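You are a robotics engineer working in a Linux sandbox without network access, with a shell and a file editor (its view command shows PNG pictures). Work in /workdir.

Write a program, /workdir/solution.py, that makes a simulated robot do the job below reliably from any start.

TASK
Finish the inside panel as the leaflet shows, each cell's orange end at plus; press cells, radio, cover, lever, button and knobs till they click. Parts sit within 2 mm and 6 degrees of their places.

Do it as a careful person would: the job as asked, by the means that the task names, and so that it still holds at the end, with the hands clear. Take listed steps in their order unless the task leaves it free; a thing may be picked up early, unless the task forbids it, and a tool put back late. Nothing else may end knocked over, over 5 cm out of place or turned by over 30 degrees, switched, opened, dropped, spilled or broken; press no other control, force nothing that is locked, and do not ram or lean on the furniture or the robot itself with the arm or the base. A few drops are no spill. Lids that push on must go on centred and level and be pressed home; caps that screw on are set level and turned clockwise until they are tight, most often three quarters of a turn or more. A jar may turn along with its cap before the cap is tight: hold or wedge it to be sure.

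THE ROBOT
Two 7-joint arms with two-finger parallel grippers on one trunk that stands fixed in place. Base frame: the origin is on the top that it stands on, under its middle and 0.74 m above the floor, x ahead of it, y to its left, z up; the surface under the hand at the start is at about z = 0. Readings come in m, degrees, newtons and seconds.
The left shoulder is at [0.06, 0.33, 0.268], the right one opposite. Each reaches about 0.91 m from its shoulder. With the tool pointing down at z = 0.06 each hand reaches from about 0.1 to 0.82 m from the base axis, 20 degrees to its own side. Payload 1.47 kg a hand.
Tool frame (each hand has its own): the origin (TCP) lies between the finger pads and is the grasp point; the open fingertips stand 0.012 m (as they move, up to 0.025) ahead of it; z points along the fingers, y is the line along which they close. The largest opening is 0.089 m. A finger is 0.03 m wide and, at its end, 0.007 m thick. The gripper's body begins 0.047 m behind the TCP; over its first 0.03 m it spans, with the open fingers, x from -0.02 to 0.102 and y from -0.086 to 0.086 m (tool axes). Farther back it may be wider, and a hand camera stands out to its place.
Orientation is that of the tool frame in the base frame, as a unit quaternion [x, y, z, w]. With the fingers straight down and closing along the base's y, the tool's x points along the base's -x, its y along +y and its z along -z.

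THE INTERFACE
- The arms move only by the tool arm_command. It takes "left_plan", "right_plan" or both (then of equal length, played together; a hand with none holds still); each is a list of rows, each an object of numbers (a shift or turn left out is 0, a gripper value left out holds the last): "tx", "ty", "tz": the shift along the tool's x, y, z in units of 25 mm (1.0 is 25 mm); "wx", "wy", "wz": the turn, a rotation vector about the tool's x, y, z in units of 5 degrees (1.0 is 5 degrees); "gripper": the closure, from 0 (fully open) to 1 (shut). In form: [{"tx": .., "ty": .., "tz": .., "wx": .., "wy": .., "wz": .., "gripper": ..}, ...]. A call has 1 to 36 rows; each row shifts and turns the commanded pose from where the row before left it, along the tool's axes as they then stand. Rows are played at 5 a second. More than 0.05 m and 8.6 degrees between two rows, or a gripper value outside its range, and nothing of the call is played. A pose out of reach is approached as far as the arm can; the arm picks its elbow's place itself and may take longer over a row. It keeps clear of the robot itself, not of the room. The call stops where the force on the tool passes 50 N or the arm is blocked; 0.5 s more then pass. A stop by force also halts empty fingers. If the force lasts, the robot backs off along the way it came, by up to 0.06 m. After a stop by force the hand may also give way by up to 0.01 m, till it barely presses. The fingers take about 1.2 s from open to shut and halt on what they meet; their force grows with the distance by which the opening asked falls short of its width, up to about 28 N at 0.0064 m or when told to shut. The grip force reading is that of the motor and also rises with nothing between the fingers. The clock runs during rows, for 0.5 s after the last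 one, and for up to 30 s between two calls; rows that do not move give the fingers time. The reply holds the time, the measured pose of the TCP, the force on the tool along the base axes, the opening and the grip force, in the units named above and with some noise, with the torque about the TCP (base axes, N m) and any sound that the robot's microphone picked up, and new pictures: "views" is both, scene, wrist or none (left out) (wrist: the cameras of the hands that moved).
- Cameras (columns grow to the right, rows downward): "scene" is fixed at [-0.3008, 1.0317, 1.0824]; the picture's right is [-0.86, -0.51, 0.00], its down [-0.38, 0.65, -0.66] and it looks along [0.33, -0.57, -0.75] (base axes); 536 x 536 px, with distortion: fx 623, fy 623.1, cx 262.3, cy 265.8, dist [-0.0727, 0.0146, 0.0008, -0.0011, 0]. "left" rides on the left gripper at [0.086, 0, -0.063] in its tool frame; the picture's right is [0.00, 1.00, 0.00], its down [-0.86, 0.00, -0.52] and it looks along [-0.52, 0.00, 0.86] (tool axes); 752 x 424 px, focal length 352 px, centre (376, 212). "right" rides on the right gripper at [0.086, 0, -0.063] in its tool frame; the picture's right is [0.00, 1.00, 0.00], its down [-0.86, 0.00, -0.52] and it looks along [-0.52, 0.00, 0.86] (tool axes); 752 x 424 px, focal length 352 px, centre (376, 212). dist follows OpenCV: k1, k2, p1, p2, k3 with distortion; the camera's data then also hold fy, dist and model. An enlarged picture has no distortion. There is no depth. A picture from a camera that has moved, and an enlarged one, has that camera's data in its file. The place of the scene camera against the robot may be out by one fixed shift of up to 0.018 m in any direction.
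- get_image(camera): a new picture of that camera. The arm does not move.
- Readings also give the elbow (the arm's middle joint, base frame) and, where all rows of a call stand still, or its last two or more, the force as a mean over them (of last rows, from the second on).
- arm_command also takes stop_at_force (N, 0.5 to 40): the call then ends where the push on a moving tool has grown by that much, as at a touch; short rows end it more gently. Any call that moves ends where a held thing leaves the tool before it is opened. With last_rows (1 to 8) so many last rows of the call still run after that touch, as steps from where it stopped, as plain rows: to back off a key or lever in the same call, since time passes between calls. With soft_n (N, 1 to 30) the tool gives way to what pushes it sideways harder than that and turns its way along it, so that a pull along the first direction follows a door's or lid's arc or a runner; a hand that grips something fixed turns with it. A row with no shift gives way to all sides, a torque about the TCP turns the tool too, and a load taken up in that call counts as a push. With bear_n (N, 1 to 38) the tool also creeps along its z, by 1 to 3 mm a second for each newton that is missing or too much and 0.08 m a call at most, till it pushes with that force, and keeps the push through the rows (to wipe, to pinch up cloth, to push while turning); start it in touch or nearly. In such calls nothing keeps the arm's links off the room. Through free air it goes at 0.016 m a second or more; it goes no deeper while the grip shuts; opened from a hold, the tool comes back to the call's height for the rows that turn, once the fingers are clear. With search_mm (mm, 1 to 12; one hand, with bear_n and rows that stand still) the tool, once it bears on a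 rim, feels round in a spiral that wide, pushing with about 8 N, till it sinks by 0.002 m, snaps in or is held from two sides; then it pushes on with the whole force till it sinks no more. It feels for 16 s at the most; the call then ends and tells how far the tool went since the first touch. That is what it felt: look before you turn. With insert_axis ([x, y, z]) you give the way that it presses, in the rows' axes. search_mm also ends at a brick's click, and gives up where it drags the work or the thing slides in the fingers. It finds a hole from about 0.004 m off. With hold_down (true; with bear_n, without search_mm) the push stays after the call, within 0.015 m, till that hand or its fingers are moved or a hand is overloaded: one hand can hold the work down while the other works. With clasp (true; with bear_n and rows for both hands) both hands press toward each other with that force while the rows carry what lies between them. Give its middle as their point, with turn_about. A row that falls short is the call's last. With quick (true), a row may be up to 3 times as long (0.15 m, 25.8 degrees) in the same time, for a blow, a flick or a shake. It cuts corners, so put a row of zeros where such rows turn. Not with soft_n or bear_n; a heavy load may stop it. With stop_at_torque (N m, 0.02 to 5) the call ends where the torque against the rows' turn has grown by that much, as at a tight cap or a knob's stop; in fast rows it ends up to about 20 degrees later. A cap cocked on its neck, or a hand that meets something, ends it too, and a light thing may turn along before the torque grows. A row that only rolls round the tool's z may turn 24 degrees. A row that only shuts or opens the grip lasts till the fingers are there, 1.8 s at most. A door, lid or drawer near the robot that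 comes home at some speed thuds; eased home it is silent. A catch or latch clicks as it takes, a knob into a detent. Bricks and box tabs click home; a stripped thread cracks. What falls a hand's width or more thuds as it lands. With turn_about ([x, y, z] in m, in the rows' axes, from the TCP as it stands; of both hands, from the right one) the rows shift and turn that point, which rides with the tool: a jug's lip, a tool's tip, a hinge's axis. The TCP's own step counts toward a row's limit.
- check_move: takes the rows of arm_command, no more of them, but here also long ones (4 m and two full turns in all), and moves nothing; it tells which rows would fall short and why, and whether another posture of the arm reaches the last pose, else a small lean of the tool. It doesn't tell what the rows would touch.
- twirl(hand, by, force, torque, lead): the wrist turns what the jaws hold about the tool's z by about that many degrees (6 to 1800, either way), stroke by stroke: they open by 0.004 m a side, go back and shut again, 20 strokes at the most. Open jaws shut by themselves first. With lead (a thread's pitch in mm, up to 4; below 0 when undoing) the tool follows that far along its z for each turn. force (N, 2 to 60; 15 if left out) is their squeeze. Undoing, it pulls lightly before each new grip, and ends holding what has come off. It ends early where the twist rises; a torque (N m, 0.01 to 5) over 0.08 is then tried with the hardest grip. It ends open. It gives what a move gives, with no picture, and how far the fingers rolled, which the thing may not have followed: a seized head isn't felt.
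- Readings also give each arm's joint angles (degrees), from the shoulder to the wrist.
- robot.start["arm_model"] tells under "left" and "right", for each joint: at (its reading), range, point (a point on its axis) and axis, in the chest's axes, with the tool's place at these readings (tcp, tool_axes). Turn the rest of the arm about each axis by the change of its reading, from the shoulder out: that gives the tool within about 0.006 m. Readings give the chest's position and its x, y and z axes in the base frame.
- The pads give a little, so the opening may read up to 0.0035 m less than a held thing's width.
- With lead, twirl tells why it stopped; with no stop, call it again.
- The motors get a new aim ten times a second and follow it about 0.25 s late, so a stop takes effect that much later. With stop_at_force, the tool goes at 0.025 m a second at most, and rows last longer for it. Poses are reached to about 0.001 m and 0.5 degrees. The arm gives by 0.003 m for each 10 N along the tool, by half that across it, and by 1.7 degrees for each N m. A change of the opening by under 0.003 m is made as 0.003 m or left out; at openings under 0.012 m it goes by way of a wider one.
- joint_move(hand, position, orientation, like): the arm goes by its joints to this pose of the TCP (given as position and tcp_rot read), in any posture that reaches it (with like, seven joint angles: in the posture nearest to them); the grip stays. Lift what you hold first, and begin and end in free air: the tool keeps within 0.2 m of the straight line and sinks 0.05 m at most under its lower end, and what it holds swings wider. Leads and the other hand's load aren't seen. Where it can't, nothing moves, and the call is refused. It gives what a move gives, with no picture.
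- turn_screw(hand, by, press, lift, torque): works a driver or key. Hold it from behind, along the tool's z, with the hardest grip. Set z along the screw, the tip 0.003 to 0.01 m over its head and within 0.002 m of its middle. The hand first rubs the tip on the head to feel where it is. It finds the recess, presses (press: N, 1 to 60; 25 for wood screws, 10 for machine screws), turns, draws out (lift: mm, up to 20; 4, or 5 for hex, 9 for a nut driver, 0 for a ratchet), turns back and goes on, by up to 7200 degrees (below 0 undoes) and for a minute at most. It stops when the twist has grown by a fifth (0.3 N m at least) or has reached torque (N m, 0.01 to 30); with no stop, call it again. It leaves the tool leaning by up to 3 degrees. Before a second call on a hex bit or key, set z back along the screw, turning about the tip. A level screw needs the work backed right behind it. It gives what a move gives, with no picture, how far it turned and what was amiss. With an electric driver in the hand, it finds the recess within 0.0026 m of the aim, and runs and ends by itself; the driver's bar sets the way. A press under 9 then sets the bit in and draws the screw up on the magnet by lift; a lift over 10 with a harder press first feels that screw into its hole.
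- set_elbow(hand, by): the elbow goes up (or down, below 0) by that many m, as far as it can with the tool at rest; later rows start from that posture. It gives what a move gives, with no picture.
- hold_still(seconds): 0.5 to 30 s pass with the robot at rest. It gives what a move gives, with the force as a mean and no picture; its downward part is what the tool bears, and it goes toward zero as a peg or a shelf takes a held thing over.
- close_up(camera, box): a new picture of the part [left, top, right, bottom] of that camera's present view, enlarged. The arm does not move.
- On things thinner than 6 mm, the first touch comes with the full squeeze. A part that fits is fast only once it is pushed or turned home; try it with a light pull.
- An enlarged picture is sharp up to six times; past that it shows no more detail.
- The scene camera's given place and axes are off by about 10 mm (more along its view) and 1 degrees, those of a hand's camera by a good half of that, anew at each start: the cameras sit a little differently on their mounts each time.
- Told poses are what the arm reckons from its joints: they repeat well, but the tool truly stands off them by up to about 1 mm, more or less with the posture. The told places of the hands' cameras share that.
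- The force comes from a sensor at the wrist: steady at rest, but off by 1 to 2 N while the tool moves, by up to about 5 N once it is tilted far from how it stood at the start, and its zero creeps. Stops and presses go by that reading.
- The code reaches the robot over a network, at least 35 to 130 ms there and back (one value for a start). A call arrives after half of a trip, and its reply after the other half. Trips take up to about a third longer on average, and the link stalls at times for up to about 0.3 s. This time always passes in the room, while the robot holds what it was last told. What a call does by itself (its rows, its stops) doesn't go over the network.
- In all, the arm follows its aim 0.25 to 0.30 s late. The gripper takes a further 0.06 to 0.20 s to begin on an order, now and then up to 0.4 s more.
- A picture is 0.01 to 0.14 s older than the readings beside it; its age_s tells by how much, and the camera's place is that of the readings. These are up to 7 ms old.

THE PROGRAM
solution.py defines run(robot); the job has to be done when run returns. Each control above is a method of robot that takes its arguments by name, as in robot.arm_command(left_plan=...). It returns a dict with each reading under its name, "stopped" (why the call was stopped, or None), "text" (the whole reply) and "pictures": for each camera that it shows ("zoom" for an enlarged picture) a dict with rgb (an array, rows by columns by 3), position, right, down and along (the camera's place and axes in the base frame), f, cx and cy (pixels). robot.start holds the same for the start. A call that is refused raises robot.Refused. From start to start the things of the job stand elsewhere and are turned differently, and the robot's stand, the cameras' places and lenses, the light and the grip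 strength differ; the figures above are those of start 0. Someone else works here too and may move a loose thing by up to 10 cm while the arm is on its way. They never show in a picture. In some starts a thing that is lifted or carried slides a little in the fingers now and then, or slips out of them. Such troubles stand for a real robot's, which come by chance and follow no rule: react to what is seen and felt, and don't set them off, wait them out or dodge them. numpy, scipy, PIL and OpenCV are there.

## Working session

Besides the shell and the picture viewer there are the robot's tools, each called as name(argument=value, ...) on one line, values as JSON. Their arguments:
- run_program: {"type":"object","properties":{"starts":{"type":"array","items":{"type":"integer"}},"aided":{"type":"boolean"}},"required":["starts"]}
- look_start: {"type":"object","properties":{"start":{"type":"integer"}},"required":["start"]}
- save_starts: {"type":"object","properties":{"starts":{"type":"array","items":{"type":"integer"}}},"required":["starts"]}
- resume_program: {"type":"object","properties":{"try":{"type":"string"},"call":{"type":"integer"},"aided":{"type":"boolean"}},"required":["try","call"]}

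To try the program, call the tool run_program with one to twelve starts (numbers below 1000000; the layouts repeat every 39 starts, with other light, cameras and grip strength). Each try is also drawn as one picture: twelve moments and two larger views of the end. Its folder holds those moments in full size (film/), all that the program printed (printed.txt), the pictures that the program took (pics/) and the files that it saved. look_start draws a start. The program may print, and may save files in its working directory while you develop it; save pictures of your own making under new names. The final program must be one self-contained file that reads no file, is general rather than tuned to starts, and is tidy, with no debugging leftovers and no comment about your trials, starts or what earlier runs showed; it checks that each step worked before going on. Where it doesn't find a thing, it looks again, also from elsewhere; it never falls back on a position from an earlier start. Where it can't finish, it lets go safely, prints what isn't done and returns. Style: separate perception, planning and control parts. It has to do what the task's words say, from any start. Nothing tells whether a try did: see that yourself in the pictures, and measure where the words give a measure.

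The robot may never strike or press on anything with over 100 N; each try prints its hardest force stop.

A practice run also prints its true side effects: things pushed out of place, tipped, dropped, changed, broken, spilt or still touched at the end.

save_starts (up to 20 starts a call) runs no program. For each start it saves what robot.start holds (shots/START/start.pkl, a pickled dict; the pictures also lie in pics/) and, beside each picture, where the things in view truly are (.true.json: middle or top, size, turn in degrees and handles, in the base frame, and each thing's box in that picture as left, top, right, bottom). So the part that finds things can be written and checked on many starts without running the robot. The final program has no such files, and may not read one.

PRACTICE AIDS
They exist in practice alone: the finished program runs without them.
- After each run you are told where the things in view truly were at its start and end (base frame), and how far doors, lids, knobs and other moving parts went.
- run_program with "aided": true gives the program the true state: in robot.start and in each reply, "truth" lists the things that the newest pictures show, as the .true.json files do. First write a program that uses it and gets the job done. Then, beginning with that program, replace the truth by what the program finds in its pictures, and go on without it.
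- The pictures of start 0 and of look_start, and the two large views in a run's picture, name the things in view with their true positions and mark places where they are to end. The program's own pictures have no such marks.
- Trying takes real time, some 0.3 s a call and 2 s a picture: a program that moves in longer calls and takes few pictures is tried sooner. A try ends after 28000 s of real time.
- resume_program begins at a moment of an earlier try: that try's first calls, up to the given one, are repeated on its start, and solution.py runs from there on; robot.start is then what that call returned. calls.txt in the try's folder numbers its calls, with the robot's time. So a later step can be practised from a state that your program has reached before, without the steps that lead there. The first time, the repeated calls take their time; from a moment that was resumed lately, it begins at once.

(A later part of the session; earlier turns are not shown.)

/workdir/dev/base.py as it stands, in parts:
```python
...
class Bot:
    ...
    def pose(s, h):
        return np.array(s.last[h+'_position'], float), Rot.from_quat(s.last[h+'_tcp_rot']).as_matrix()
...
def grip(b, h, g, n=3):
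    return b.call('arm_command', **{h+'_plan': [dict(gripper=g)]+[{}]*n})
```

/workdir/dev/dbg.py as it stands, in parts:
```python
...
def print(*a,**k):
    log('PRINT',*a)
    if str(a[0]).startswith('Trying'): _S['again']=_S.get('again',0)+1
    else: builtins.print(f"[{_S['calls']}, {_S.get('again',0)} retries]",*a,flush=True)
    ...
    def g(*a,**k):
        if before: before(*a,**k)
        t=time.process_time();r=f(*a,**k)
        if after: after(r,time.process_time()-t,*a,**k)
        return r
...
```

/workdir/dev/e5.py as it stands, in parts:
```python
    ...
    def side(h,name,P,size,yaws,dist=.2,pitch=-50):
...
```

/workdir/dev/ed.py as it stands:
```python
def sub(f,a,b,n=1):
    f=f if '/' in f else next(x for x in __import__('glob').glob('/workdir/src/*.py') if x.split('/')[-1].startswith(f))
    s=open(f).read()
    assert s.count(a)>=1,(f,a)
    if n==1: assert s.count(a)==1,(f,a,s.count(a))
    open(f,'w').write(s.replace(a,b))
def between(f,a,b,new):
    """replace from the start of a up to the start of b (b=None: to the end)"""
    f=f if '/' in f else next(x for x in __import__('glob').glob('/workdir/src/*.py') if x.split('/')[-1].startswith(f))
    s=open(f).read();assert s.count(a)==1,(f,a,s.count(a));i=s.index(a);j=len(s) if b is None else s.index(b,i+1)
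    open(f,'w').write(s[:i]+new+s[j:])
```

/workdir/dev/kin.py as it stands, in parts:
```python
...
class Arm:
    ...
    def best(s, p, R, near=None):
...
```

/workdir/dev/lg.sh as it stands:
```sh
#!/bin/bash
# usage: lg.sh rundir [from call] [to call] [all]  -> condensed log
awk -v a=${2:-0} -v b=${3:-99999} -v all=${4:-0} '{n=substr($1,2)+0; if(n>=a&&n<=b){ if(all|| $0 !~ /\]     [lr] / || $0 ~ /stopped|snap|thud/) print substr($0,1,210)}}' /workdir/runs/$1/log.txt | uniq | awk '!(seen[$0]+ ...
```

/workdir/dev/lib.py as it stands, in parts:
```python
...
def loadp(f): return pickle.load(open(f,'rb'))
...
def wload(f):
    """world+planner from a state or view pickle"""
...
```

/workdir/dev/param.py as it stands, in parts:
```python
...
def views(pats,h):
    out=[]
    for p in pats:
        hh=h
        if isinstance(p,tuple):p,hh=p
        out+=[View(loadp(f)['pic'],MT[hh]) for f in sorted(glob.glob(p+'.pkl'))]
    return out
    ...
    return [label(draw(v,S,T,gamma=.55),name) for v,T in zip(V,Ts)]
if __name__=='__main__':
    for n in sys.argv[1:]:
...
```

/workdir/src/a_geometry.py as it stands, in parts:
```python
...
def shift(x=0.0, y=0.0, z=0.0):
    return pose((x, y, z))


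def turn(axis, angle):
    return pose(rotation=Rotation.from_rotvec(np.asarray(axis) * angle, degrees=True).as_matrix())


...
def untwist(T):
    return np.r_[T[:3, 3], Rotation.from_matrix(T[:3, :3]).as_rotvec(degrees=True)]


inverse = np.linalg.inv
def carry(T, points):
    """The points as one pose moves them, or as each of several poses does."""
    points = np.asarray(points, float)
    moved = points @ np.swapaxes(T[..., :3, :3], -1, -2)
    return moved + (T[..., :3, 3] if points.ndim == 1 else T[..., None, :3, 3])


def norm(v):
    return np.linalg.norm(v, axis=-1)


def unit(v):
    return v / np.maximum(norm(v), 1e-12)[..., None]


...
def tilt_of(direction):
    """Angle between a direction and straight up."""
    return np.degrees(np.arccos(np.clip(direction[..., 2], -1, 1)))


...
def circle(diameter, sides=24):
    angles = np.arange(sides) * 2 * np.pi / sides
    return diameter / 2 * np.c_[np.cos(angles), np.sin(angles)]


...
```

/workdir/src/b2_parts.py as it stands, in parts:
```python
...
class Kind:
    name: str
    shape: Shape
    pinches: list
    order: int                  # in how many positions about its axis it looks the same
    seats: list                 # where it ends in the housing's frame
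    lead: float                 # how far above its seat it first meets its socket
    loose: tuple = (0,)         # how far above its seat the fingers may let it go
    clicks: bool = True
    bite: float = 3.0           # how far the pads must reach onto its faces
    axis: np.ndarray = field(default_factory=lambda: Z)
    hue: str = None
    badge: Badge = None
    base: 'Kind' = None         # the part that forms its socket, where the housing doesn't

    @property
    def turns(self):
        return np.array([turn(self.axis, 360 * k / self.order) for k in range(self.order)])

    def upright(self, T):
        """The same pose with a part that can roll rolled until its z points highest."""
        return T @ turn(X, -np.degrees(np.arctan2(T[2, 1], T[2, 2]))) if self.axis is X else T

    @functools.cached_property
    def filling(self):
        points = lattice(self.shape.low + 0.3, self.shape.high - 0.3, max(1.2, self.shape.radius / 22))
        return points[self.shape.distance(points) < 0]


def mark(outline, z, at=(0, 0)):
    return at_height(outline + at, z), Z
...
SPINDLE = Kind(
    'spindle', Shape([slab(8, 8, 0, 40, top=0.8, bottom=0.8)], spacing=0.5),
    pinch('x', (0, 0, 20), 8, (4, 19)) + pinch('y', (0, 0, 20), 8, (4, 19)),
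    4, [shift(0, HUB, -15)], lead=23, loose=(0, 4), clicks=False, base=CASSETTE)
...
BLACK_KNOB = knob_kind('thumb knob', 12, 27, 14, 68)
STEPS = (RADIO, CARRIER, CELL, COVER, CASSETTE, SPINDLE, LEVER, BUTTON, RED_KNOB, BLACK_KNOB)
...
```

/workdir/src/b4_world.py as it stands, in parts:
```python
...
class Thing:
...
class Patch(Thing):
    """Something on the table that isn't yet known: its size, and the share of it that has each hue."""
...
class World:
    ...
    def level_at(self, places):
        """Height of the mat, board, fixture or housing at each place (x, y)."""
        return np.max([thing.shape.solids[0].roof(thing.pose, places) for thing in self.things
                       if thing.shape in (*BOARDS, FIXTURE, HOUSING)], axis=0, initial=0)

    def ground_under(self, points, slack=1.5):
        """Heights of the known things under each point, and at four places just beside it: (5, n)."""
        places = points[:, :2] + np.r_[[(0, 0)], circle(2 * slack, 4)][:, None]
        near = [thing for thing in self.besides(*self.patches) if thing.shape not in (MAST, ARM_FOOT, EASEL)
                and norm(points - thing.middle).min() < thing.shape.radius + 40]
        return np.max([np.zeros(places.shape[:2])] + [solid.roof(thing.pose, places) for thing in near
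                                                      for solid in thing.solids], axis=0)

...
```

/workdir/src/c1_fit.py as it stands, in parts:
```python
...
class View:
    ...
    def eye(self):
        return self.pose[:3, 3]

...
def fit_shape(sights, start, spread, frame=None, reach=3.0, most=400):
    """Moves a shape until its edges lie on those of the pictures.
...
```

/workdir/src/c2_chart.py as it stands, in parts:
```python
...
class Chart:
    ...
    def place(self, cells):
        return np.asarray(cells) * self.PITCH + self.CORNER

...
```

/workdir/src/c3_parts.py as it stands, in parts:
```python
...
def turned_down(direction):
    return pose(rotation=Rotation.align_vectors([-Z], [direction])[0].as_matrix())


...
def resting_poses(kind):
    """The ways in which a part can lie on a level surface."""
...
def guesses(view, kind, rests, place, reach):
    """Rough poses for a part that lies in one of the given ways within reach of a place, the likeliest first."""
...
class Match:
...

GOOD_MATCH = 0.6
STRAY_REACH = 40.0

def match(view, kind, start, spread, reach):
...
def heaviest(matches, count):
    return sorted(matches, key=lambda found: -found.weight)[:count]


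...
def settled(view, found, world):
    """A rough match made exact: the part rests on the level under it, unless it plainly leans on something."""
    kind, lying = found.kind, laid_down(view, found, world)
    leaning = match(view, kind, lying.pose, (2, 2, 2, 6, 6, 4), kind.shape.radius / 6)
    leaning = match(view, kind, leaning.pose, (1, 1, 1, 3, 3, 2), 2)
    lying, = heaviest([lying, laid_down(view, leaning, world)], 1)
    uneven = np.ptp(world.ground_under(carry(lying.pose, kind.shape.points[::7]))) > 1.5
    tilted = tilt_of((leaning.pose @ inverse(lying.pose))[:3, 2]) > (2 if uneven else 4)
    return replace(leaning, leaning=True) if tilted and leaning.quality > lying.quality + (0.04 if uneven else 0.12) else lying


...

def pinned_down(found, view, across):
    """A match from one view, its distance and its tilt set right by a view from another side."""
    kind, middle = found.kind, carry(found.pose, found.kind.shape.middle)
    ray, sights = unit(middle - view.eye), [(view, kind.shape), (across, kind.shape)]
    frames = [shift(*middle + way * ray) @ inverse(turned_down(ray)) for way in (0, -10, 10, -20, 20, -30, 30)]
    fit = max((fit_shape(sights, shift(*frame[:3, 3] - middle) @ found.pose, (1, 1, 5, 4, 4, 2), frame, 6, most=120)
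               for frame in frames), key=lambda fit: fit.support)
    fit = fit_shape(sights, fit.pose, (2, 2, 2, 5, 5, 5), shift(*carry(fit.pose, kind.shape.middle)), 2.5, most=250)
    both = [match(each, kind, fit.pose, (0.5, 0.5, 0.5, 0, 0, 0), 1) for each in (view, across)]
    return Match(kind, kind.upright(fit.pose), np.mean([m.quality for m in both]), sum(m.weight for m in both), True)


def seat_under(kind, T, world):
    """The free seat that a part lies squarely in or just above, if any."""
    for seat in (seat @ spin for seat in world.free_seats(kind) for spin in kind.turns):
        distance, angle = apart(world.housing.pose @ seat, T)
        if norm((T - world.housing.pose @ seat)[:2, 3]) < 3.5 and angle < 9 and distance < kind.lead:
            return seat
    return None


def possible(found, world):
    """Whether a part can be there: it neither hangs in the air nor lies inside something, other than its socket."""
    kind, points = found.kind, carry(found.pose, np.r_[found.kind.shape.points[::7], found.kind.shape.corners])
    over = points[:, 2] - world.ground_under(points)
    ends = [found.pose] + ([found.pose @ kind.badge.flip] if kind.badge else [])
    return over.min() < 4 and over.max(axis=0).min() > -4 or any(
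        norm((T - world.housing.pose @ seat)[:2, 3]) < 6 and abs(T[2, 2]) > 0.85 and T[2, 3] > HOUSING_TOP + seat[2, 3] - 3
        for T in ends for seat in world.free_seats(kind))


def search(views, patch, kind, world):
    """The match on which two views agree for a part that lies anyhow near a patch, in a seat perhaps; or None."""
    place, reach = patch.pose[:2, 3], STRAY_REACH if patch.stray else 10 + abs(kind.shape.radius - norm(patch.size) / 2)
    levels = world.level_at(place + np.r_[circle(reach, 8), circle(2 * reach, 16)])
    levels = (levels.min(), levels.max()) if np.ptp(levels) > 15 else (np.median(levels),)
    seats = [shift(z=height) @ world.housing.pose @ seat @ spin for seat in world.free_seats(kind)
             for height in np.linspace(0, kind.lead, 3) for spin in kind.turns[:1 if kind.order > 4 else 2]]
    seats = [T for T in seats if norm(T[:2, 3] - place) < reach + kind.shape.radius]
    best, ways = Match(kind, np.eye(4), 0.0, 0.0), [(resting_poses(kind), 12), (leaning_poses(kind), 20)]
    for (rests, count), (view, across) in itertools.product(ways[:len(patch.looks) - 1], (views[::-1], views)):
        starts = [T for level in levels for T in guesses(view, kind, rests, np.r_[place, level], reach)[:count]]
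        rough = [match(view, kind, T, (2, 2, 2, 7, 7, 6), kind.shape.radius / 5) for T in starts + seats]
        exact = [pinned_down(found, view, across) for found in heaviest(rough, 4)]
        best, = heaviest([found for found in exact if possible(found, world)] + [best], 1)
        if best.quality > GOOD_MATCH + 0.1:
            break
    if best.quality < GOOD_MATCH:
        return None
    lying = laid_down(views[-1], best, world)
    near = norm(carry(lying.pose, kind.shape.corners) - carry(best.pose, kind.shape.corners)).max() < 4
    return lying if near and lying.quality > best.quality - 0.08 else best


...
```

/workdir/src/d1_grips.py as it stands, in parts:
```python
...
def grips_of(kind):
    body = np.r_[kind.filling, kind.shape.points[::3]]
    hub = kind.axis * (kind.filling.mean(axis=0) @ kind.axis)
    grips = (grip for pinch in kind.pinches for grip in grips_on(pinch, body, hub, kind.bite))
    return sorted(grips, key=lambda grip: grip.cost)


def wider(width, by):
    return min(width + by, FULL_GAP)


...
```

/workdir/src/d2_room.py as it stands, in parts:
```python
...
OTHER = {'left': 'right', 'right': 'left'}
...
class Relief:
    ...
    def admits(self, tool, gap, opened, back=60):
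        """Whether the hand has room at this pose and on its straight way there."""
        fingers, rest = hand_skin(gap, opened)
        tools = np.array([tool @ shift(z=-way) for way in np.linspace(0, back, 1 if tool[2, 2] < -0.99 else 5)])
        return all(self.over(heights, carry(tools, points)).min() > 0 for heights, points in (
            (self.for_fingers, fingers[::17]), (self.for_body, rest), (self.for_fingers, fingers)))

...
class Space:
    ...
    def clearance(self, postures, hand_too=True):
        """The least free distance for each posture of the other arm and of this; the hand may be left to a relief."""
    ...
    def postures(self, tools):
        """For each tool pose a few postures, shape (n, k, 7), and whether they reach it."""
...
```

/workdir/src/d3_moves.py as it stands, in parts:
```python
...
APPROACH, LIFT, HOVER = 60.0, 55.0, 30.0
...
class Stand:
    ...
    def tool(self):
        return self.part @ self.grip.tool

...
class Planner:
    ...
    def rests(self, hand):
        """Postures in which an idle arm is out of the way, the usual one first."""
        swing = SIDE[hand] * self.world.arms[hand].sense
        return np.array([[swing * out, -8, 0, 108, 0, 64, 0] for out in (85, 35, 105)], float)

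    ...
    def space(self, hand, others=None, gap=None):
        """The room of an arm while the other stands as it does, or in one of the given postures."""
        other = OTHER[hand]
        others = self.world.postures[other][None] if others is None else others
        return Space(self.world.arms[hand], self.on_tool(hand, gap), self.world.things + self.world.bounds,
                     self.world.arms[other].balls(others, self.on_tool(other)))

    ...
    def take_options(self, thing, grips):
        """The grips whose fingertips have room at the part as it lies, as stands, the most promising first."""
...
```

View /workdir/dev/m1.png

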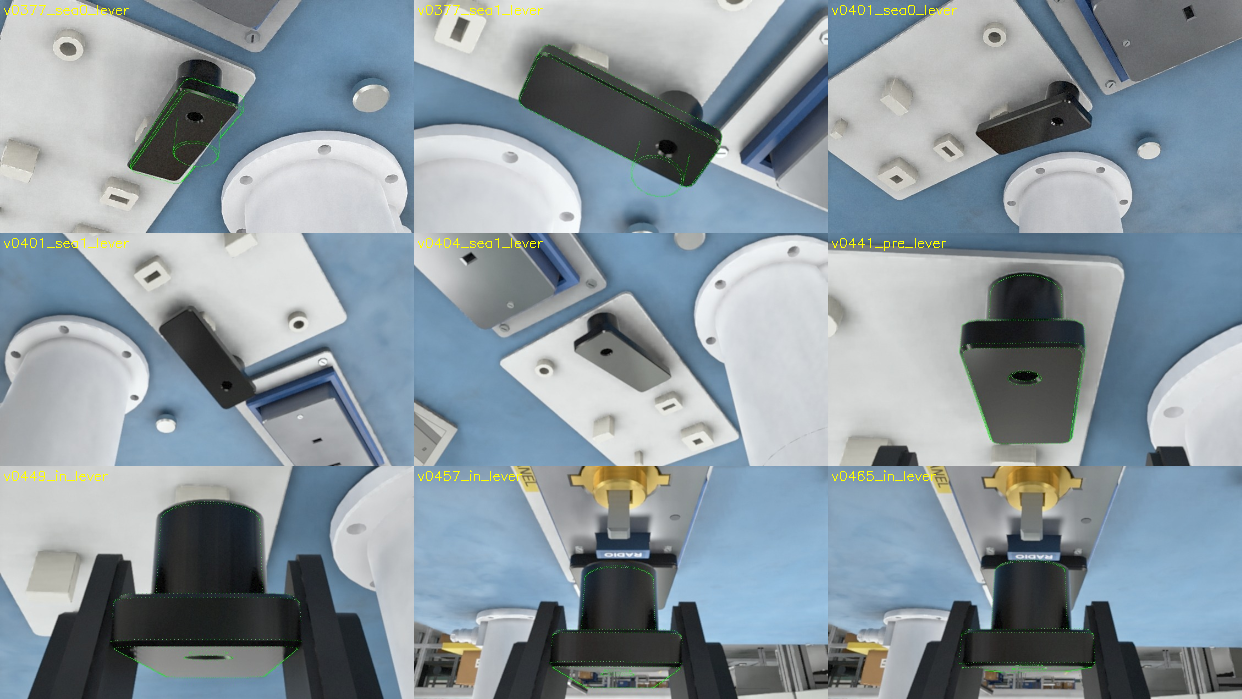

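```bash
cd /workdir; ls dev/*.py | tr '\n' ' '; ls runs/*/v*_sea0_*.pkl | sed 's/\/v[0-9]*_sea0_/ /; s/.pkl//; s/runs\///' | sort | uniq -c | awk '{printf "%s:%s%s(%s) ", $2,$3,$4,$1}'; du -sh runs; df -h /workdir | tail -1; cat src/a_geometry.py | sed -n 95,191p
```

```text
dev/ba.py dev/base.py dev/dbg.py dev/e1.py dev/e2.py dev/e3.py dev/e4.py dev/e5.py dev/e6.py dev/ed.py dev/kin.py dev/layouts.py dev/leafrect.py dev/lib.py dev/mj.py dev/mont.py dev/ortho.py dev/param.py dev/rect.py dev/slips.py dev/slips2.py dev/t1.py dev/t_arm.py dev/t_arm2.py dev/t_btn.py dev/t_btn2.py dev/t_cal.py dev/t_carry.py dev/t_case.py dev/t_col.py dev/t_col2.py dev/t_col3.py dev/t_col4.py dev/t_fine.py dev/t_fing.py dev/t_furn.py dev/t_guess.py dev/t_low.py dev/t_pale.py dev/t_patch.py dev/t_plan.py dev/t_press.py dev/t_press2.py dev/t_ref.py dev/t_ref2.py dev/t_rest.py dev/t_route.py dev/t_route2.py dev/t_self.py dev/t_self2.py dev/truth.py dev/x0.py dev/x1.py dev/x2.py dev/x3.py dev/x4.py dev/x5.py 025_start79:radio(1) 025_start80:cell(1) 025_start80:radio(10) 025_start83:carrier(1) 025_start83:cell(1) 025_start83:lever(1) 026_start78:button(5) 026_start78:radio(2) 026_start79:cell(1) 026_start79:radio(2) 026_start80:cassette(1) 026_start80:radio(1) 026_start83:lever(1) 029_start121:carrier(1) 029_start121:cassette(1) 029_start121:radio(1) 029_start125:cell(1) 029_start125:cover(1) 029_start126:carrier(1) 029_start126:lever(1) 029_start127:button(114) 029_start127:cell(1) 029_start147:button(1) 029_start147:privacy_knob(1) 031_start166:button(1) 031_start168:cassette(1) 031_start169:cell(14) 031_start169:cover(1) 031_start169:lever(1) 031_start170:lever(1) 031_start171:button(2) 031_start171:cassette(23) 031_start171:lever(1) 031_start171:spindle(2) 031_start172:button(6) 031_start174:button(2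) 031_start175:carrier(1) 031_start175:cell(15) 032_start180:cover(2) 032_start182:cover(1) 032_start182:lever(1) 032_start182:radio(4) 032_start182:thumb_knob(3) 032_start183:lever(1) 032_start185:cover(1) 032_start187:lever(1) 032_start188:button(1) 032_start188:cassette(1) 032_start188:lever(139) 032_start189:cell(1) 032_start189:cover(3) 032_start189:radio(4) 032_start190:lever(1) 032_start190:radio(61) 032_start190:spindle(3) 032_start191:button(1) 032_start191:cassette(1) 032_start191:cover(1) 032_start191:thumb_knob(1) 032_start193:carrier(1) 032_start193:lever(5) 4.6G	runs
/dev/vda        252G  6.2G   75G   8% /


def loft(*layers):
    """Corners of the convex solid through the given (outline, height) layers."""
    return np.concatenate([at_height(outline, z) for outline, z in layers])


def slab(x, y, low, high, corner=0.0, top=0.0, bottom=0.0, at=(0, 0)):
    """A rectangular solid; top and bottom are the chamfers of its two ends."""
    def outline(inset):
        return rectangle(x - 2 * inset, y - 2 * inset, corner and max(corner - inset, 0.3)) + at
    return loft((outline(bottom), low), (outline(0), low + bottom), (outline(0), high - top), (outline(top), high))


def disc(diameter, low, high, top=0.0, bottom=0.0, sides=24):
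    insets = (bottom, low), (0, low + bottom), (0, high - top), (top, high)
    return loft(*[(circle(diameter - 2 * inset, sides), z) for inset, z in insets])


def block(xs, ys, zs):
    return np.array(np.meshgrid(xs, ys, zs), float).reshape(3, -1).T


def lattice(low, high, pitch):
    """Points that fill a box, its faces included."""
    return block(*[np.linspace(a, b, int(np.ceil((b - a) / pitch)) + 1) for a, b in zip(low, high)])


class Solid:
    """A convex solid with its faces and edges."""

    def __init__(self, corners):
        hull = ConvexHull(corners)
        self.corners = corners[hull.vertices]
        self.planes = np.unique(hull.equations.round(5), axis=0)
        self.edges = []
        for face, neighbours in enumerate(hull.neighbors):
            for k, other in enumerate(neighbours):
                one, two = hull.equations[face, :3], hull.equations[other, :3]
                if other > face and one @ two < 0.9995:
                    self.edges.append((*corners[np.delete(hull.simplices[face], k)], one, two))

    def hides(self, points, eye, skin=0.08):
        """Whether the solid stands between each point and the eye."""
        height = points @ self.planes[:, :3].T + self.planes[:, 3] + skin
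        rate = (eye - points) @ self.planes[:, :3].T
        crossing = -height / np.where(np.abs(rate) < 1e-9, 1e-9, rate)
        enter = np.where(rate <= -1e-9, crossing, 0).max(axis=1)
        leave = np.where(rate > -1e-9, crossing, 1).min(axis=1)
        return enter < leave

    def distance(self, points):
        """A lower bound of the distance to the points, negative inside."""
        return (points @ self.planes[:, :3].T + self.planes[:, 3]).max(axis=-1)

    def roof(self, T, places):
        """Height of the solid's top over each place (x, y) when it stands at T; nothing where it isn't."""
        planes = self.planes @ inverse(T)
        slope = np.where(np.abs(planes[:, 2]) < 1e-4, 1e-4, planes[:, 2])
        level = -(places @ planes[:, :2].T + planes[:, 3]) / slope
        top, bottom = level[..., slope > 0].min(axis=-1), level[..., slope < 0].max(axis=-1)
        return np.where(top >= bottom, top, 0.0)


class Shape:
    """Convex solids and outlines drawn on them, sampled into the edge points that a camera can see."""

    def __init__(self, solids, marks=(), spacing=1.0):
        self.solids, self.spacing = [Solid(corners) for corners in solids], spacing
        self.corners = np.concatenate([solid.corners for solid in self.solids])
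        self.low, self.high = self.corners.min(axis=0), self.corners.max(axis=0)
        self.middle = (self.low + self.high) / 2
        self.radius = norm(self.corners - self.middle).max()
        edges = [(*edge, 0.0) for solid in self.solids for edge in solid.edges]
        for loop, facing in marks:
            edges += [(a, b, facing, facing, 1.5) for a, b in zip(loop, np.roll(loop, -1, axis=0))]
        rows = []
        for a, b, one, two, lift in edges:
            count = int(norm(b - a) / spacing + 0.6)
            rows += [np.r_[a + (b - a) * (k + 0.5) / count, unit(b - a), one, two, lift] for k in range(count)]
        rows = np.array(rows)
        self.points, self.tangents, self.one, self.two, self.lift = np.split(rows, [3, 6, 9, 12], axis=1)
        self.crease = ((self.one * self.two).sum(axis=1) < 0.8) | (self.lift[:, 0] > 0)

    def hides(self, points, eye, skin=0.08):
        return np.any([solid.hides(points, eye, skin) for solid in self.solids], axis=0)

    def distance(self, points):
        return np.min([solid.distance(points) for solid in self.solids], axis=0)

    def seen_from(self, eye):
        """Indices of the edge points in sight, and which of them lie on the rim of their solid."""
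        sight = unit(eye - self.points)
        one, two = (self.one * sight).sum(axis=1) > 0, (self.two * sight).sum(axis=1) > 0
        index = np.flatnonzero(np.where(self.crease, one | two, one ^ two))
        index = index[~self.hides(self.points[index] + self.lift[index] * self.one[index], eye)]
        return index, (one ^ two)[index]
```

```bash
cd /workdir; cat > dev/mkcases.py <<'E'
exec(open('dev/lib.py').read())
cases=[]
for r in sorted(glob.glob('runs/02[6-9]*')+glob.glob('runs/0[3-9]*')):
    absent=0
    for f in sorted(glob.glob(r+'/v*_sea0_*.pkl')):
        n=int(f.split('/v')[1][:4]);name=f.split('sea0_')[1][:-4];d=loadp(f);place=d['extra']['patch'][0][:3,3]
        num=lambda g:int(g.split('/v')[1][:4])
        ins=[g for g in sorted(glob.glob(f'{r}/v*_in_{name}.pkl')) if num(g)>n]
        pre=[g for g in sorted(glob.glob(f'{r}/v*_pre_{name}.pkl')) if ins and n<num(g)<num(ins[0])]
        T=loadp(pre[-1])['items'][0][1] if pre else None
        if 'start190' in r and name=='radio': T=loadp(r+'/v0071_sea1_radio.pkl')['items'][0][1] if n>54 else T
        K=next(k for k in STEPS if k.name==name.replace('_',' '))
        if T is not None and norm(carry(T,K.shape.middle)[:2]-place[:2])>45+K.shape.radius*.4: T=None
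        if T is None:
            absent+=1
            if absent>3 and absent%12: continue
        cases.append((f,T))
pickle.dump(cases,open('dev/cases.pkl','wb'))
print(len(cases),sum(T is not None for f,T in cases))
E
python3 dev/mkcases.py; cat > dev/t_search.py <<'E'
exec(open('dev/lib.py').read())
def case(f):
    W,P,v0,d=wload(f);_,_,v1,_=wload(f.replace('sea0','sea1'));e=d['extra'];K=next(k for k in STEPS if k.name==e['kind'])
    p=Patch(e['patch'][0],e['patch'][1],e['patch'][2]);p.stray=e['patch'][3];p.looks=[0]*e['patch'][4];p.suspect=K;p.views=[v0,v1]
    return W,p,K
def err(K,T,U):
    flips=[np.eye(4)]+([K.badge.flip] if K.badge else [])+([shift(z=40)@turn(X,180)] if K is SPINDLE else [])
    c=K.shape.corners
    return min(norm(carry(T@f@s,c)-carry(U,c)).max() for s in K.turns for f in flips)
if __name__=='__main__' and sys.argv[0].endswith('t_search.py'):
    k,n=int(sys.argv[1]),int(sys.argv[2]);flt=sys.argv[3] if len(sys.argv)>3 else ''
    for f,T in [c for c in loadp('dev/cases.pkl') if (flt=='P' and c[1] is not None) or (flt=='A' and c[1] is None) or (flt not in 'PA' and flt in c[0]) or not flt][k::n]:
        W,p,K=case(f);t=time.process_time();r=search(p.views,p,K,W)
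        print(f[5:-4].replace('_sea0','').replace('start',''),'L%d'%len(p.looks),'stray' if p.stray else '','P' if T is not None else 'A','%.0fs'%(time.process_time()-t),r and round(r.quality,2),r and T is not None and 'err %.1f'%err(K,r.pose,T),flush=True)
E
export OMP_NUM_THREADS=1; (timeout 3000 python3 dev/t_search.py 0 2 P > dev/o0.txt 2>&1 &); (timeout 3000 python3 dev/t_search.py 1 2 P > dev/o1.txt 2>&1 &) ; sleep 560; sort dev/o0.txt dev/o1.txt | tr '\n' ';'
```

```text
114 52
026_78/v0053_radio L2 stray P 13s 0.94 err 1.6;026_78/v0055_radio L3 stray P 7s 0.95 err 2.1;026_79/v0057_radio L2 stray P 7s 0.97 err 0.8;026_79/v0059_radio L2 stray P 7s 0.92 err 1.3;026_80/v0041_radio L2  P 6s 0.77 err 0.5;026_80/v0269_cassette L2 stray P 14s 0.79 err 1.1;026_83/v0287_lever L2  P 14s 0.86 err 0.6;029_121/v0073_radio L2 stray P 7s 0.87 err 0.7;029_121/v0152_carrier L2 stray P 27s 0.77 err 2.8;029_121/v0370_cassette L2 stray P 15s 0.8 err 0.9;029_125/v0302_cover L2 stray P 11s 0.87 err 0.7;029_126/v0108_carrier L2 stray P 37s 0.74 err 1.3;029_126/v0326_lever L2  P 14s 0.85 err 2.9;029_127/v0217_cell L2 stray P 8s 0.86 err 0.2;029_147/v0394_button L2 stray P 9s 0.95 err 0.5;029_147/v0443_privacy_knob L2  P 13s 0.95 err 1.1;031_166/v0394_button L2 stray P 8s 0.7 err 1.6;031_168/v0267_cassette L2 stray P 39s 0.76 err 0.5;031_170/v0277_lever L2  P 16s 0.86 err 1.3;031_172/v0392_button L2 stray P 8s 0.77 err 0.4;031_174/v0365_button L2 stray P 8s 0.99 err 1.0;031_175/v0099_carrier L2 stray P 20s 0.73 err 0.4;032_180/v0236_cover L2 stray P 12s 0.91 err 1.0;032_180/v0254_cover L2 stray P 13s 0.92 err 0.8;032_182/v0087_radio L2 stray P 8s 0.83 err 0.9;032_182/v0091_radio L3 stray P 9s 0.85 err 0.7;032_182/v0324_cover L2 stray P 12s 0.96 err 0.5;032_182/v0400_lever L2  P 16s 0.85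 err 0.7;032_182/v0574_thumb_knob L2 stray P 21s 0.84 err 0.4;032_183/v0301_lever L2  P 17s 0.96 err 0.4;032_185/v0234_cover L2 stray P 13s 0.89 err 1.5;032_187/v0281_lever L2  P 14s 0.98 err 2.9;032_188/v0261_cassette L2 stray P 16s 0.84 err 1.2;032_189/v0066_radio L2 stray P 7s 0.96 err 0.8;032_189/v0069_radio L3 stray P 63s None None;032_189/v0349_cover L2 stray P 38s 0.66 err 111.9;032_189/v0364_cover L2 stray P 12s 0.94 err 0.9;032_190/v0066_radio L2 stray P 7s 0.87 err 1.1;032_190/v0071_radio L3 stray P 7s 0.91 err 0.0;032_190/v0367_radio L2 stray P 9s 0.89 err 1.1;032_190/v0470_radio L2 stray P 18s 0.72 err 3.7;032_190/v0488_radio L3 stray P 9s 0.8 err 0.3;032_191/v0247_cover L2 stray P 18s 0.85 err 1.5;032_191/v0296_cassette L2 stray P 16s 0.89 err 0.8;032_191/v0391_button L2 stray P 9s 0.87 err 0.5;032_191/v0470_thumb_knob L2 stray P 15s 0.85 err 1.4;032_193/v0105_carrier L2 stray P 30s 0.84 err 0.4;032_193/v0377_lever L2  P 29s 0.63 err 57.2;032_193/v0401_lever L2 stray P 32s None None;032_193/v0404_lever L3 stray P 122s None None;032_193/v0429_lever L2  P 30s None None;032_193/v0432_lever L3  P 16s 0.87 err 4.6;
```

```bash
cd /workdir; cat > dev/t_s2.py <<'E'
exec(open('dev/t_search.py').read().split("if __name__")[0])
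C=dict(loadp('dev/cases.pkl'))
for key in sys.argv[1:]:
    f=next(f for f in C if all(s in f for s in key.split('/')));T=C[f];W,patch,kind=case(f);views=patch.views;print(f,'truth middle',carry(T,kind.shape.middle),'tilt',tilt_of(T[:3,2]))
    place=patch.pose[:2,3];reach=STRAY_REACH if patch.stray else 10 + abs(kind.shape.radius - norm(patch.size) / 2)
    levels = W.level_at(place + np.r_[circle(reach, 8), circle(2 * reach, 16)]);levels = (levels.min(), levels.max()) if np.ptp(levels) > 15 else (np.median(levels),)
    print(' place',place,'levels',levels,'possible',possible(Match(kind,T,0,0),W))
    for view,across in (views[::-1],views):
        m=match(view,kind,T,(2,2,2,7,7,6),kind.shape.radius/5);pd=pinned_down(m,view,across);print('  from truth q %.2f w %.1f err %.1f'%(m.quality,m.weight,err(kind,m.pose,T)),'pinned q %.2f w %.1f err %.1f'%(pd.quality,pd.weight,err(kind,pd.pose,T)),possible(pd,W))
        for level in levels:
            G=guesses(view,kind,resting_poses(kind),np.r_[place,level],reach)[:12];R=[match(view,kind,g,(2,2,2,7,7,6),kind.shape.radius/5) for g in G]
            print('   L',level,' '.join('%.0f>%.0f(%.2f,%.1f)'%(err(kind,g,T),err(kind,r.pose,T),r.quality,r.weight) for g,r in zip(G,R) if r.quality>.45 or err(kind,g,T)<25))
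E
OMP_NUM_THREADS=1 python3 dev/t_s2.py start193/v0377 start193/v0401 start189/v0069 start189/v0349
```

```text
runs/032_start193/v0377_sea0_lever.pkl truth middle [181.62 298.96  15.97] tilt 14.659567723262944
 place [170.69 297.83] levels (np.float64(4.999999322805831),) possible True
  from truth q 0.87 w 13.3 err 2.9 pinned q 0.62 w 13.6 err 8.7 False
   L 4.999999322805831 8>3(0.92,14.4) 18>12(0.45,2.6) 23>17(0.31,-1.0) 35>35(0.59,5.7)
  from truth q 0.90 w 12.7 err 1.5 pinned q 0.61 w 12.6 err 12.5 False
   L 4.999999322805831 8>2(0.90,12.8) 110>107(0.58,5.4) 20>18(0.59,5.5) 58>62(0.54,4.5) 29>28(0.52,4.3) 101>99(0.53,4.5) 102>97(0.57,5.2) 99>99(0.57,5.6) 102>99(0.48,3.1) 105>106(0.52,3.7) 39>48(0.47,2.7)
runs/032_start193/v0401_sea0_lever.pkl truth middle [181.62 298.96  15.97] tilt 14.659567723262944
 place [181.61 301.24] levels (np.float64(4.999999261700939),) possible True
  from truth q 0.82 w 12.1 err 3.5 pinned q 0.70 w 16.6 err 10.2 False
   L 4.999999261700939 9>3(0.83,12.2) 21>20(0.46,2.6) 111>112(0.47,2.7) 35>36(0.57,5.2) 103>102(0.57,5.3) 19>8(0.76,10.4)
  from truth q 0.98 w 14.3 err 1.6 pinned q 0.73 w 17.5 err 11.2 False
   L 4.999999261700939 8>2(0.98,14.3) 16>10(0.63,7.1) 27>23(0.58,5.8) 99>100(0.54,4.9) 52>56(0.51,3.8) 99>100(0.47,3.0) 104>106(0.59,5.9) 95>98(0.53,4.5) 38>45(0.55,5.0)
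runs/032_start189/v0069_sea0_radio.pkl truth middle [ 161.65 -228.77    5.12] tilt 90.65361281292802
 place [ 162.79 -225.48] levels (np.float64(0.0),) possible True
  from truth q 0.97 w 8.5 err 1.5 pinned q 0.87 w 13.7 err 9.3 False
   L 0.0 2>1(0.97,8.5) 3>3(0.95,8.2) 31>29(0.49,1.9) 28>26(0.60,2.7) 33>28(0.65,3.2) 28>26(0.54,2.4) 33>31(0.52,1.9) 39>39(0.58,2.4) 27>25(0.57,3.0) 39>40(0.45,1.1)
  from truth q 1.01 w 9.0 err 1.2 pinned q 0.87 w 13.7 err 9.3 False
   L 0.0 2>1(1.01,9.0) 2>2(0.84,6.7) 29>29(0.65,4.1) 29>29(0.67,3.3) 26>25(0.68,3.5) 30>29(0.69,3.5) 26>26(0.61,3.5) 39>38(0.62,2.8) 38>37(0.68,3.5) 40>40(0.58,3.1) 38>37(0.48,1.8) 38>37(0.50,1.6)
runs/032_start189/v0349_sea0_cover.pkl truth middle [ 372.34 -262.14    8.95] tilt 0.43583910243927665
 place [ 305.   -260.77] levels (np.float64(0.0), np.float64(35.000001240505)) possible True
  from truth q 0.91 w 17.3 err 1.5 pinned q 0.96 w 31.7 err 1.2 True
   L 0.0 118>120(0.86,9.5) 143>143(0.70,6.4) 111>107(0.56,4.3) 155>159(0.56,4.0) 97>94(0.58,4.9) 193>192(0.91,9.1) 191>192(0.84,10.8)
   L 35.000001240505 141>145(0.82,10.3) 163>164(0.72,7.8) 114>120(0.56,4.0) 168>170(0.49,2.7) 119>111(0.66,6.4) 155>154(0.91,10.9) 49>53(0.50,4.7) 168>167(0.71,6.7) 119>115(0.46,2.1)
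  from truth q 1.01 w 14.5 err 0.7 pinned q 0.96 w 31.7 err 1.2 True
   L 0.0 109>110(0.57,4.8) 192>188(0.96,9.2) 185>188(0.78,8.6)
   L 35.000001240505 145>146(0.77,8.5) 120>130(0.50,3.4) 103>107(0.69,8.8) 175>171(0.51,3.1) 180>177(0.71,6.6) 170>167(0.53,4.5) 175>173(0.54,5.4) 176>163(0.50,2.6)
```

```bash
cd /workdir; grep -a "mount" runs/032_start193/log.txt runs/032_start189/log.txt | cut -c1-130; cat > dev/t_s3.py <<'E'
exec(open('dev/t_search.py').read().split("if __name__")[0])
for f,T in loadp('dev/cases.pkl'):
    if T is None: continue
    W,p,K=case(f);m=carry(T,K.shape.middle);out=[]
    for v in p.views:
        d=loadp(f)['state'];h=min(d['mounts'],key=lambda h:np.abs(v.tool@d['mounts'][h]-v.pose).max())
        r=match(v,K,T,(2,2,2,.3,.3,.3),5);ray=unit(m-v.eye);e=carry(r.pose,K.shape.middle)-m;e2=e-ray*(e@ray)
        out.append('%s d%.0f q%.2f off %.1f'%(h[0],norm(m-v.eye),r.quality,norm(e2)))
    a=np.degrees(np.arccos(unit(m-p.views[0].eye)@unit(m-p.views[1].eye)))
    print(f[9:-4].replace('_sea0','').replace('start','')[:18],*out,'ang %.0f'%a,end=' | ')
E
OMP_NUM_THREADS=1 python3 dev/t_s3.py
```

```text
runs/032_start193/log.txt:[12 15.6]   mount [ 3.3 -6.8  8.2  0.1 -0.4  0.1] 0.58
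runs/032_start193/log.txt:[28 35.8]   mount [-3.4 -9.9  0.5 -0.   0.4  0.4] 0.71
runs/032_start189/log.txt:[11 13.3]   mount [ -4.8   2.4 -14.3   0.3   0.3  -0.2] 0.63
runs/032_start189/log.txt:[27 32.5]   mount [  1.2  -2.3 -14.3   0.5   0.2   0.5] 0.65
78/v0053_radio l d285 q0.95 off 1.0 l d280 q0.96 off 1.4 ang 34 | 78/v0055_radio l d280 q0.96 off 1.4 l d275 q0.95 off 1.8 ang 43 | 79/v0057_radio r d190 q0.95 off 0.3 r d273 q0.97 off 0.5 ang 52 | 79/v0059_radio r d190 q0.91 off 0.3 r d276 q0.93 off 1.1 ang 50 | 80/v0041_radio r d265 q0.91 off 1.3 r d265 q0.77 off 0.2 ang 35 | 80/v0269_cassette l d269 q0.87 off 0.7 l d269 q0.78 off 0.8 ang 35 | 83/v0287_lever l d264 q0.89 off 0.5 l d265 q0.86 off 1.1 ang 35 | 121/v0073_radio l d250 q0.97 off 0.7 l d267 q0.88 off 0.7 ang 37 | 121/v0152_carrier r d266 q0.86 off 1.7 r d267 q0.77 off 0.6 ang 46 | 121/v0370_cassette l d271 q0.87 off 1.0 l d270 q0.82 off 0.5 ang 54 | 125/v0302_cover r d365 q0.92 off 0.3 r d263 q0.90 off 0.8 ang 36 | 126/v0108_carrier l d287 q0.81 off 0.4 l d252 q0.80 off 1.2 ang 32 | 126/v0326_lever l d263 q0.84 off 1.9 l d251 q0.99 off 1.1 ang 35 | 127/v0217_cell r d278 q0.81 off 1.1 r d271 q0.87 off 0.1 ang 35 | 147/v0394_button l d177 q0.97 off 0.3 l d267 q0.95 off 0.2 ang 30 | 147/v0443_privacy_ l d262 q0.96 off 0.1 l d261 q0.93 off 0.6 ang 36 | 166/v0394_button l d238 q0.72 off 0.2 l d251 q0.74 off 1.3 ang 58 | 168/v0267_cassette r d208 q0.79 off 0.3 r d259 q0.78 off 0.4 ang 39 | 170/v0277_lever l d257 q0.92 off 0.7 l d260 q0.84 off 0.5 ang 36 | 172/v0392_button l d242 q0.62 off 0.4 l d258 q0.77 off 0.4 ang 43 | 174/v0365_button l d272 q0.95 off 0.3 l d271 q0.99 off 0.7 ang 44 | 175/v0099_carrier r d256 q0.79 off 0.2 r d279 q0.74 off 0.4 ang 35 | 180/v0236_cover r d253 q0.93 off 0.5 r d256 q0.92 off 0.6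 ang 35 | 180/v0254_cover r d223 q0.93 off 0.5 r d258 q0.91 off 0.5 ang 34 | 182/v0087_radio l d266 q0.91 off 1.4 l d261 q0.85 off 0.5 ang 34 | 182/v0091_radio l d261 q0.85 off 0.5 l d267 q0.85 off 0.3 ang 47 | 182/v0324_cover r d269 q0.96 off 0.5 r d264 q0.95 off 0.2 ang 35 | 182/v0400_lever l d256 q0.86 off 0.5 l d259 q0.85 off 0.4 ang 35 | 182/v0574_thumb_kn r d272 q0.82 off 1.1 r d264 q0.84 off 0.3 ang 34 | 183/v0301_lever l d256 q0.91 off 0.5 l d259 q1.00 off 0.2 ang 37 | 185/v0234_cover r d197 q0.92 off 0.4 r d268 q0.89 off 1.4 ang 44 | 187/v0281_lever r d255 q0.99 off 0.1 r d250 q0.99 off 1.1 ang 36 | 188/v0261_cassette r d195 q0.86 off 0.3 r d277 q0.84 off 1.1 ang 36 | 189/v0066_radio l d285 q0.97 off 0.3 r d284 q0.99 off 0.8 ang 49 | 189/v0069_radio r d284 q0.99 off 0.8 r d384 q0.89 off 1.0 ang 16 | 189/v0349_cover r d292 q1.01 off 0.6 r d319 q0.92 off 0.9 ang 33 | 189/v0364_cover r d280 q0.95 off 0.4 r d281 q0.94 off 0.7 ang 36 | 190/v0066_radio r d259 q0.89 off 1.0 r d275 q0.87 off 1.0 ang 35 | 190/v0071_radio r d275 q0.87 off 1.0 r d276 q0.91 off 0.0 ang 42 | 190/v0367_radio l d261 q0.92 off 0.6 l d264 q0.88 off 0.9 ang 47 | 190/v0470_radio r d340 q0.87 off 2.1 r d271 q0.91 off 0.8 ang 44 | 190/v0488_radio r d271 q0.91 off 0.8 r d273 q0.87 off 0.3 ang 34 | 191/v0247_cover l d291 q0.82 off 0.5 l d288 q0.88 off 0.5 ang 33 | 191/v0296_cassette r d271 q0.90 off 0.3 r d271 q0.89 off 0.7 ang 35 | 191/v0391_button l d176 q0.88 off 0.5 l d377 q0.87 off 0.4 ang 60 | 191/v0470_thumb_kn l d280 q0.75 off 0.8 l d279 q0.87 off 1.1 ang 42 | 193/v0105_carrier r d271 q0.83 off 0.3 r d270 q0.83 off 0.5 ang 37 | 193/v0377_lever r d356 q0.90 off 0.8 l d346 q0.92 off 2.6 ang 57 | 193/v0401_lever r d362 q0.98 off 1.3 l d358 q0.81 off 3.0 ang 56 | 193/v0404_lever l d358 q0.81 off 3.0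 l d354 q0.67 off 1.2 ang 83 | 193/v0429_lever r d353 q0.90 off 0.8 l d355 q0.88 off 3.4 ang 81 | 193/v0432_lever l d355 q0.88 off 3.4 l d348 q0.91 off 2.1 ang 39 | 
```

```bash
cd /workdir; cat dev/ed.py; python3 - <<'E'
exec(open('/workdir/dev/ed.py').read())
between('c3','def pinned_down(found, view, across):','def seat_under',"""def in_both(views, kind, T):
    \"\"\"The match on which two views agree, from a pose that is nearly right.\"\"\"
    fit = fit_shape([(view, kind.shape) for view in views], T, (2, 2, 2, 5, 5, 5),
                    shift(*carry(T, kind.shape.middle)), 2.5, most=250)
    both = [match(view, kind, fit.pose, (0.5, 0.5, 0.5, 0, 0, 0), 1) for view in views]
    return Match(kind, kind.upright(fit.pose), np.mean([m.quality for m in both]), sum(m.weight for m in both), True)


def pinned_down(found, view, across):
    \"\"\"A match from one view, its distance and its tilt set right by a view from another side.\"\"\"
    kind, middle = found.kind, carry(found.pose, found.kind.shape.middle)
    ray, sights = unit(middle - view.eye), [(view, kind.shape), (across, kind.shape)]
    frames = [shift(*middle + way * ray) @ inverse(turned_down(ray)) for way in (0, -10, 10, -20, 20, -30, 30)]
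    fit = max((fit_shape(sights, shift(*frame[:3, 3] - middle) @ found.pose, (1, 1, 5, 4, 4, 2), frame, 6, most=120)
               for frame in frames), key=lambda fit: fit.support)
    return in_both((view, across), kind, fit.pose)


def grounded(found, view, across, world):
    \"\"\"The same, but its distance is set by what it must rest on; so the two cameras may disagree by a few mm.\"\"\"
    kind, points = found.kind, carry(found.pose, found.kind.probes)
    moves = np.arange(-30, 30, 1.5)[:, None] * unit(points.mean(axis=0) - view.eye)
    move = min(moves, key=lambda move: abs(np.min(points[:, 2] + move[2] - world.ground_under(points + move)[0])))
    T, across = shift(*move) @ found.pose, copy.copy(across)
    seen = match(across, kind, T, (2, 2, 2, 0.5, 0.5, 0.5), 5).pose
    across.pose = shift(*carry(T, kind.shape.middle) - carry(seen, kind.shape.middle)) @ across.pose
    found = in_both((view, across), kind, T)
    return replace(found, quality=found.quality - 0.06, weight=0.85 * found.weight)


""")
sub('c3',"kind, points = found.kind, carry(found.pose, np.r_[found.kind.shape.points[::7], found.kind.shape.corners])","kind, points = found.kind, carry(found.pose, found.kind.probes)")
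sub('c3',"carry(lying.pose, kind.shape.points[::7])","carry(lying.pose, kind.probes)")
sub('c3',"""        exact = [pinned_down(found, view, across) for found in heaviest(rough, 4)]
""","""        exact = [pinned_down(found, view, across) for found in heaviest(rough, 4)]
        exact += [grounded(found, view, across, world) for found in heaviest(rough, 2) if found.quality > SURE_MATCH]
""")
sub('c3',"if best.quality > GOOD_MATCH + 0.1:","if best.quality > SURE_MATCH:")
sub('c3',"GOOD_MATCH = 0.6\n","GOOD_MATCH, SURE_MATCH = 0.6, 0.7\n")
sub('b2',"""    @functools.cached_property
    def filling(self):""","""    @functools.cached_property
    def probes(self):
        \"\"\"Points on its edges, enough to tell what it touches.\"\"\"
        return np.r_[self.shape.points[::7], self.shape.corners]

    @functools.cached_property
    def filling(self):""")
E
export OMP_NUM_THREADS=1; (timeout 6000 sh -c 'python3 dev/t_search.py 0 2 P; python3 dev/t_search.py 0 2 A' > dev/o0.txt 2>&1 &); (timeout 6000 sh -c 'python3 dev/t_search.py 1 2 P; python3 dev/t_search.py 1 2 A' > dev/o1.txt 2>&1 &) ; sleep 5; dev/lg.sh 032_start180 440 510 0 | sed 's/array//g; s/  */ /g' | grep -v "plan_look\|ADVANCE" | cut -c1-170 | tail -22
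```

```text
def sub(f,a,b,n=1):
    f=f if '/' in f else next(x for x in __import__('glob').glob('/workdir/src/*.py') if x.split('/')[-1].startswith(f))
    s=open(f).read()
    assert s.count(a)>=1,(f,a)
    if n==1: assert s.count(a)==1,(f,a,s.count(a))
    open(f,'w').write(s.replace(a,b))
def between(f,a,b,new):
    """replace from the start of a up to the start of b (b=None: to the end)"""
    f=f if '/' in f else next(x for x in __import__('glob').glob('/workdir/src/*.py') if x.split('/')[-1].startswith(f))
    s=open(f).read();assert s.count(a)==1,(f,a,s.count(a));i=s.index(a);j=len(s) if b is None else s.index(b,i+1)
    open(f,'w').write(s[:i]+new+s[j:])
[440 867.5] recognise 5s [170. 321.] [26.9 32.5] ['thumb knob'] -> ('thumb knob', 0.91, False, ([170.1, 317.8, 13. ]), 0, None)
[440 867.5] plan_take 29s None
[460 926.6] SURVEY 7s [('EASEL', [572.0, 264.0]), ('FIXTURE', [271.0, 252.0]), ('HOUSING', [271.0, 252.0]), ('PARTS_BOARD', [184.0, 586.0]), ('CELL_BOARD', [154.0, 23.0])
[463 938.1] recognise 5s [170.2 321.4] [29.5 31.3] ['thumb knob'] -> ('thumb knob', 0.91, False, ([170.5, 318. , 13. ]), 0, None)
[463 938.1] plan_take 32s None
[483 1000.0] SURVEY 7s [('EASEL', [572.0, 264.0]), ('FIXTURE', [271.0, 252.0]), ('HOUSING', [271.0, 252.0]), ('PARTS_BOARD', [186.0, 587.0]), ('CELL_BOARD', [154.0, 24.0]
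[485 1009.6] recognise 5s [171. 321.] [30. 30.] ['thumb knob'] -> ('thumb knob', 0.92, False, ([170. , 317.6, 12.9]), 0, None)
[485 1009.6] plan_take 30s None
[505 1068.3] SURVEY 6s [('EASEL', [572.0, 264.0]), ('FIXTURE', [271.0, 252.0]), ('HOUSING', [271.0, 252.0]), ('PARTS_BOARD', [185.0, 587.0]), ('CELL_BOARD', [155.0, 21.0]
[507 1077.4] recognise 4s [170. 323.] [28. 30.] ['thumb knob'] -> ('thumb knob', 0.91, False, ([169.9, 317.9, 13. ]), 0, None)
[507 1077.4] plan_take 28s None
[507 1077.4] PRINT Stopped, as no way was found to take the thumb knob. Not fitted: thumb knob.
[509 1113.0] PRINT end clock 1113.0 cpu 399 wall 2255
```

```bash
cd /workdir; ls runs/032_start180/s04*.pkl runs/032_start180/s05*.pkl; cat dev/t_plan.py | head -50; cat > dev/t_p3.py <<'E'
exec(open('dev/lib.py').read())
W,P,v,d=wload('runs/032_start180/v0440_rec_thumb_knob.pkl');K=BLACK_KNOB
W.things=[t for t in W.things if not(isinstance(t,Patch) and norm(t.middle[:2]-(170,320))<20)];th=Thing(K.shape,d['items'][0][1],K);W.things.append(th)
print('yaw',untwist(th.pose),[ (a.foot) for a in W.arms.values()],len(P.refused))
relief,opts=P.take_options(th,grips_of(K));print(len(opts))
seen=set();ok=[]
for s in opts:
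    key=(s.grip.tool[:3,:3]*5).round().astype(int).tobytes()
    if key in seen: continue
    by=next((by for by in (14,9,5) if relief.admits(s.tool,s.grip.width,wider(s.grip.width,by),APPROACH)),0)
    if by: seen.add(key);ok.append(replace(s,opened=wider(s.grip.width,by)))
print(len(ok))
for hand in OTHER:
    sp=P.space(hand,P.rests(OTHER[hand]),45)
    q,u=sp.postures([s.tool for s in ok]);res=[]
    for k,s in enumerate(ok):
        if u[k].any():
            c=sp.clearance(q[k][u[k]],False).max(axis=0);res.append((c.max(),k))
    res.sort(reverse=True)
    print(hand,len(res),[(round(c),'w%.0f'%ok[k].grip.width,'tilt%.0f'%tilt_of(-ok[k].tool[:3,2]),'az%.0f'%np.degrees(np.arctan2(-ok[k].tool[1,2],-ok[k].tool[0,2]))) for c,k in res[:10]])
E
OMP_NUM_THREADS=1 python3 dev/t_p3.py
```

```text
runs/032_start180/s0400.pkl
runs/032_start180/s0411.pkl
runs/032_start180/s0418.pkl
runs/032_start180/s0438.pkl
runs/032_start180/s0460.pkl
runs/032_start180/s0483.pkl
runs/032_start180/s0505.pkl
exec(open('/workdir/dev/lib.py').read());exec(open('/workdir/dev/truth.py').read())
only=os.environ.get('ONLY','').split(',')
for n in map(int,sys.argv[1:]):
    st=loadp(f'shots/{n}/start.pkl');W=World(st);W.things+=truth_things(saved_truth(n))
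    for h in OTHER: W.postures[h]=np.array(st[h+'_joint angles']);W.gaps[h]=88
    P=Planner(W);line=f'{n}'
    for k in STEPS:
        for seat in k.seats:
            S=W.housing.pose@seat
            if not W.loose(k): W.things.append(Thing(k.shape,S,k,seat));continue
            th=W.loose(k)[0];t=time.time()
            if only==[''] or k.name in only:
                b=P.plan_take(th,S)
                if not b or b.cost>float(os.environ.get('OVER',0))+2*grips_of(k)[0].cost: line+=f' | {k.name[:4]} '+(f'{b.hand[0].upper()} c{b.cost:.0f} t{tilt_of(-b.tool[:3,2]):.0f} w{b.grip.width:.0f}' if b else f'NONE')+f' {th.middle[:2].round().astype(int)}'
            th.pose=S;th.seat=seat
    print(line,flush=True)
yaw [170.11 317.78  -0.03  -0.11  -0.13  69.35] [array([ 59.8, 330.1,   0. ]), array([  59.8, -329.9,    0. ])] 0
4352
58
left 56 [(6, 'w27', 'tilt30', 'az40'), (5, 'w27', 'tilt30', 'az-51'), (5, 'w27', 'tilt30', 'az-66'), (5, 'w27', 'tilt45', 'az54'), (3, 'w27', 'tilt30', 'az55'), (3, 'w27', 'tilt30', 'az24'), (3, 'w27', 'tilt15', 'az40'), (3, 'w8', 'tilt45', 'az70'), (1, 'w27', 'tilt45', 'az-81'), (-1, 'w27', 'tilt60', 'az-96')]
right 42 [(5, 'w27', 'tilt30', 'az-51'), (5, 'w27', 'tilt30', 'az-66'), (1, 'w27', 'tilt45', 'az-81'), (-1, 'w27', 'tilt60', 'az-96'), (-8, 'w27', 'tilt30', 'az-81'), (-8, 'w27', 'tilt30', 'az-81'), (-13, 'w27', 'tilt45', 'az-96'), (-17, 'w27', 'tilt15', 'az-51'), (-18, 'w27', 'tilt15', 'az-66'), (-18, 'w27', 'tilt15', 'az-66')]
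```

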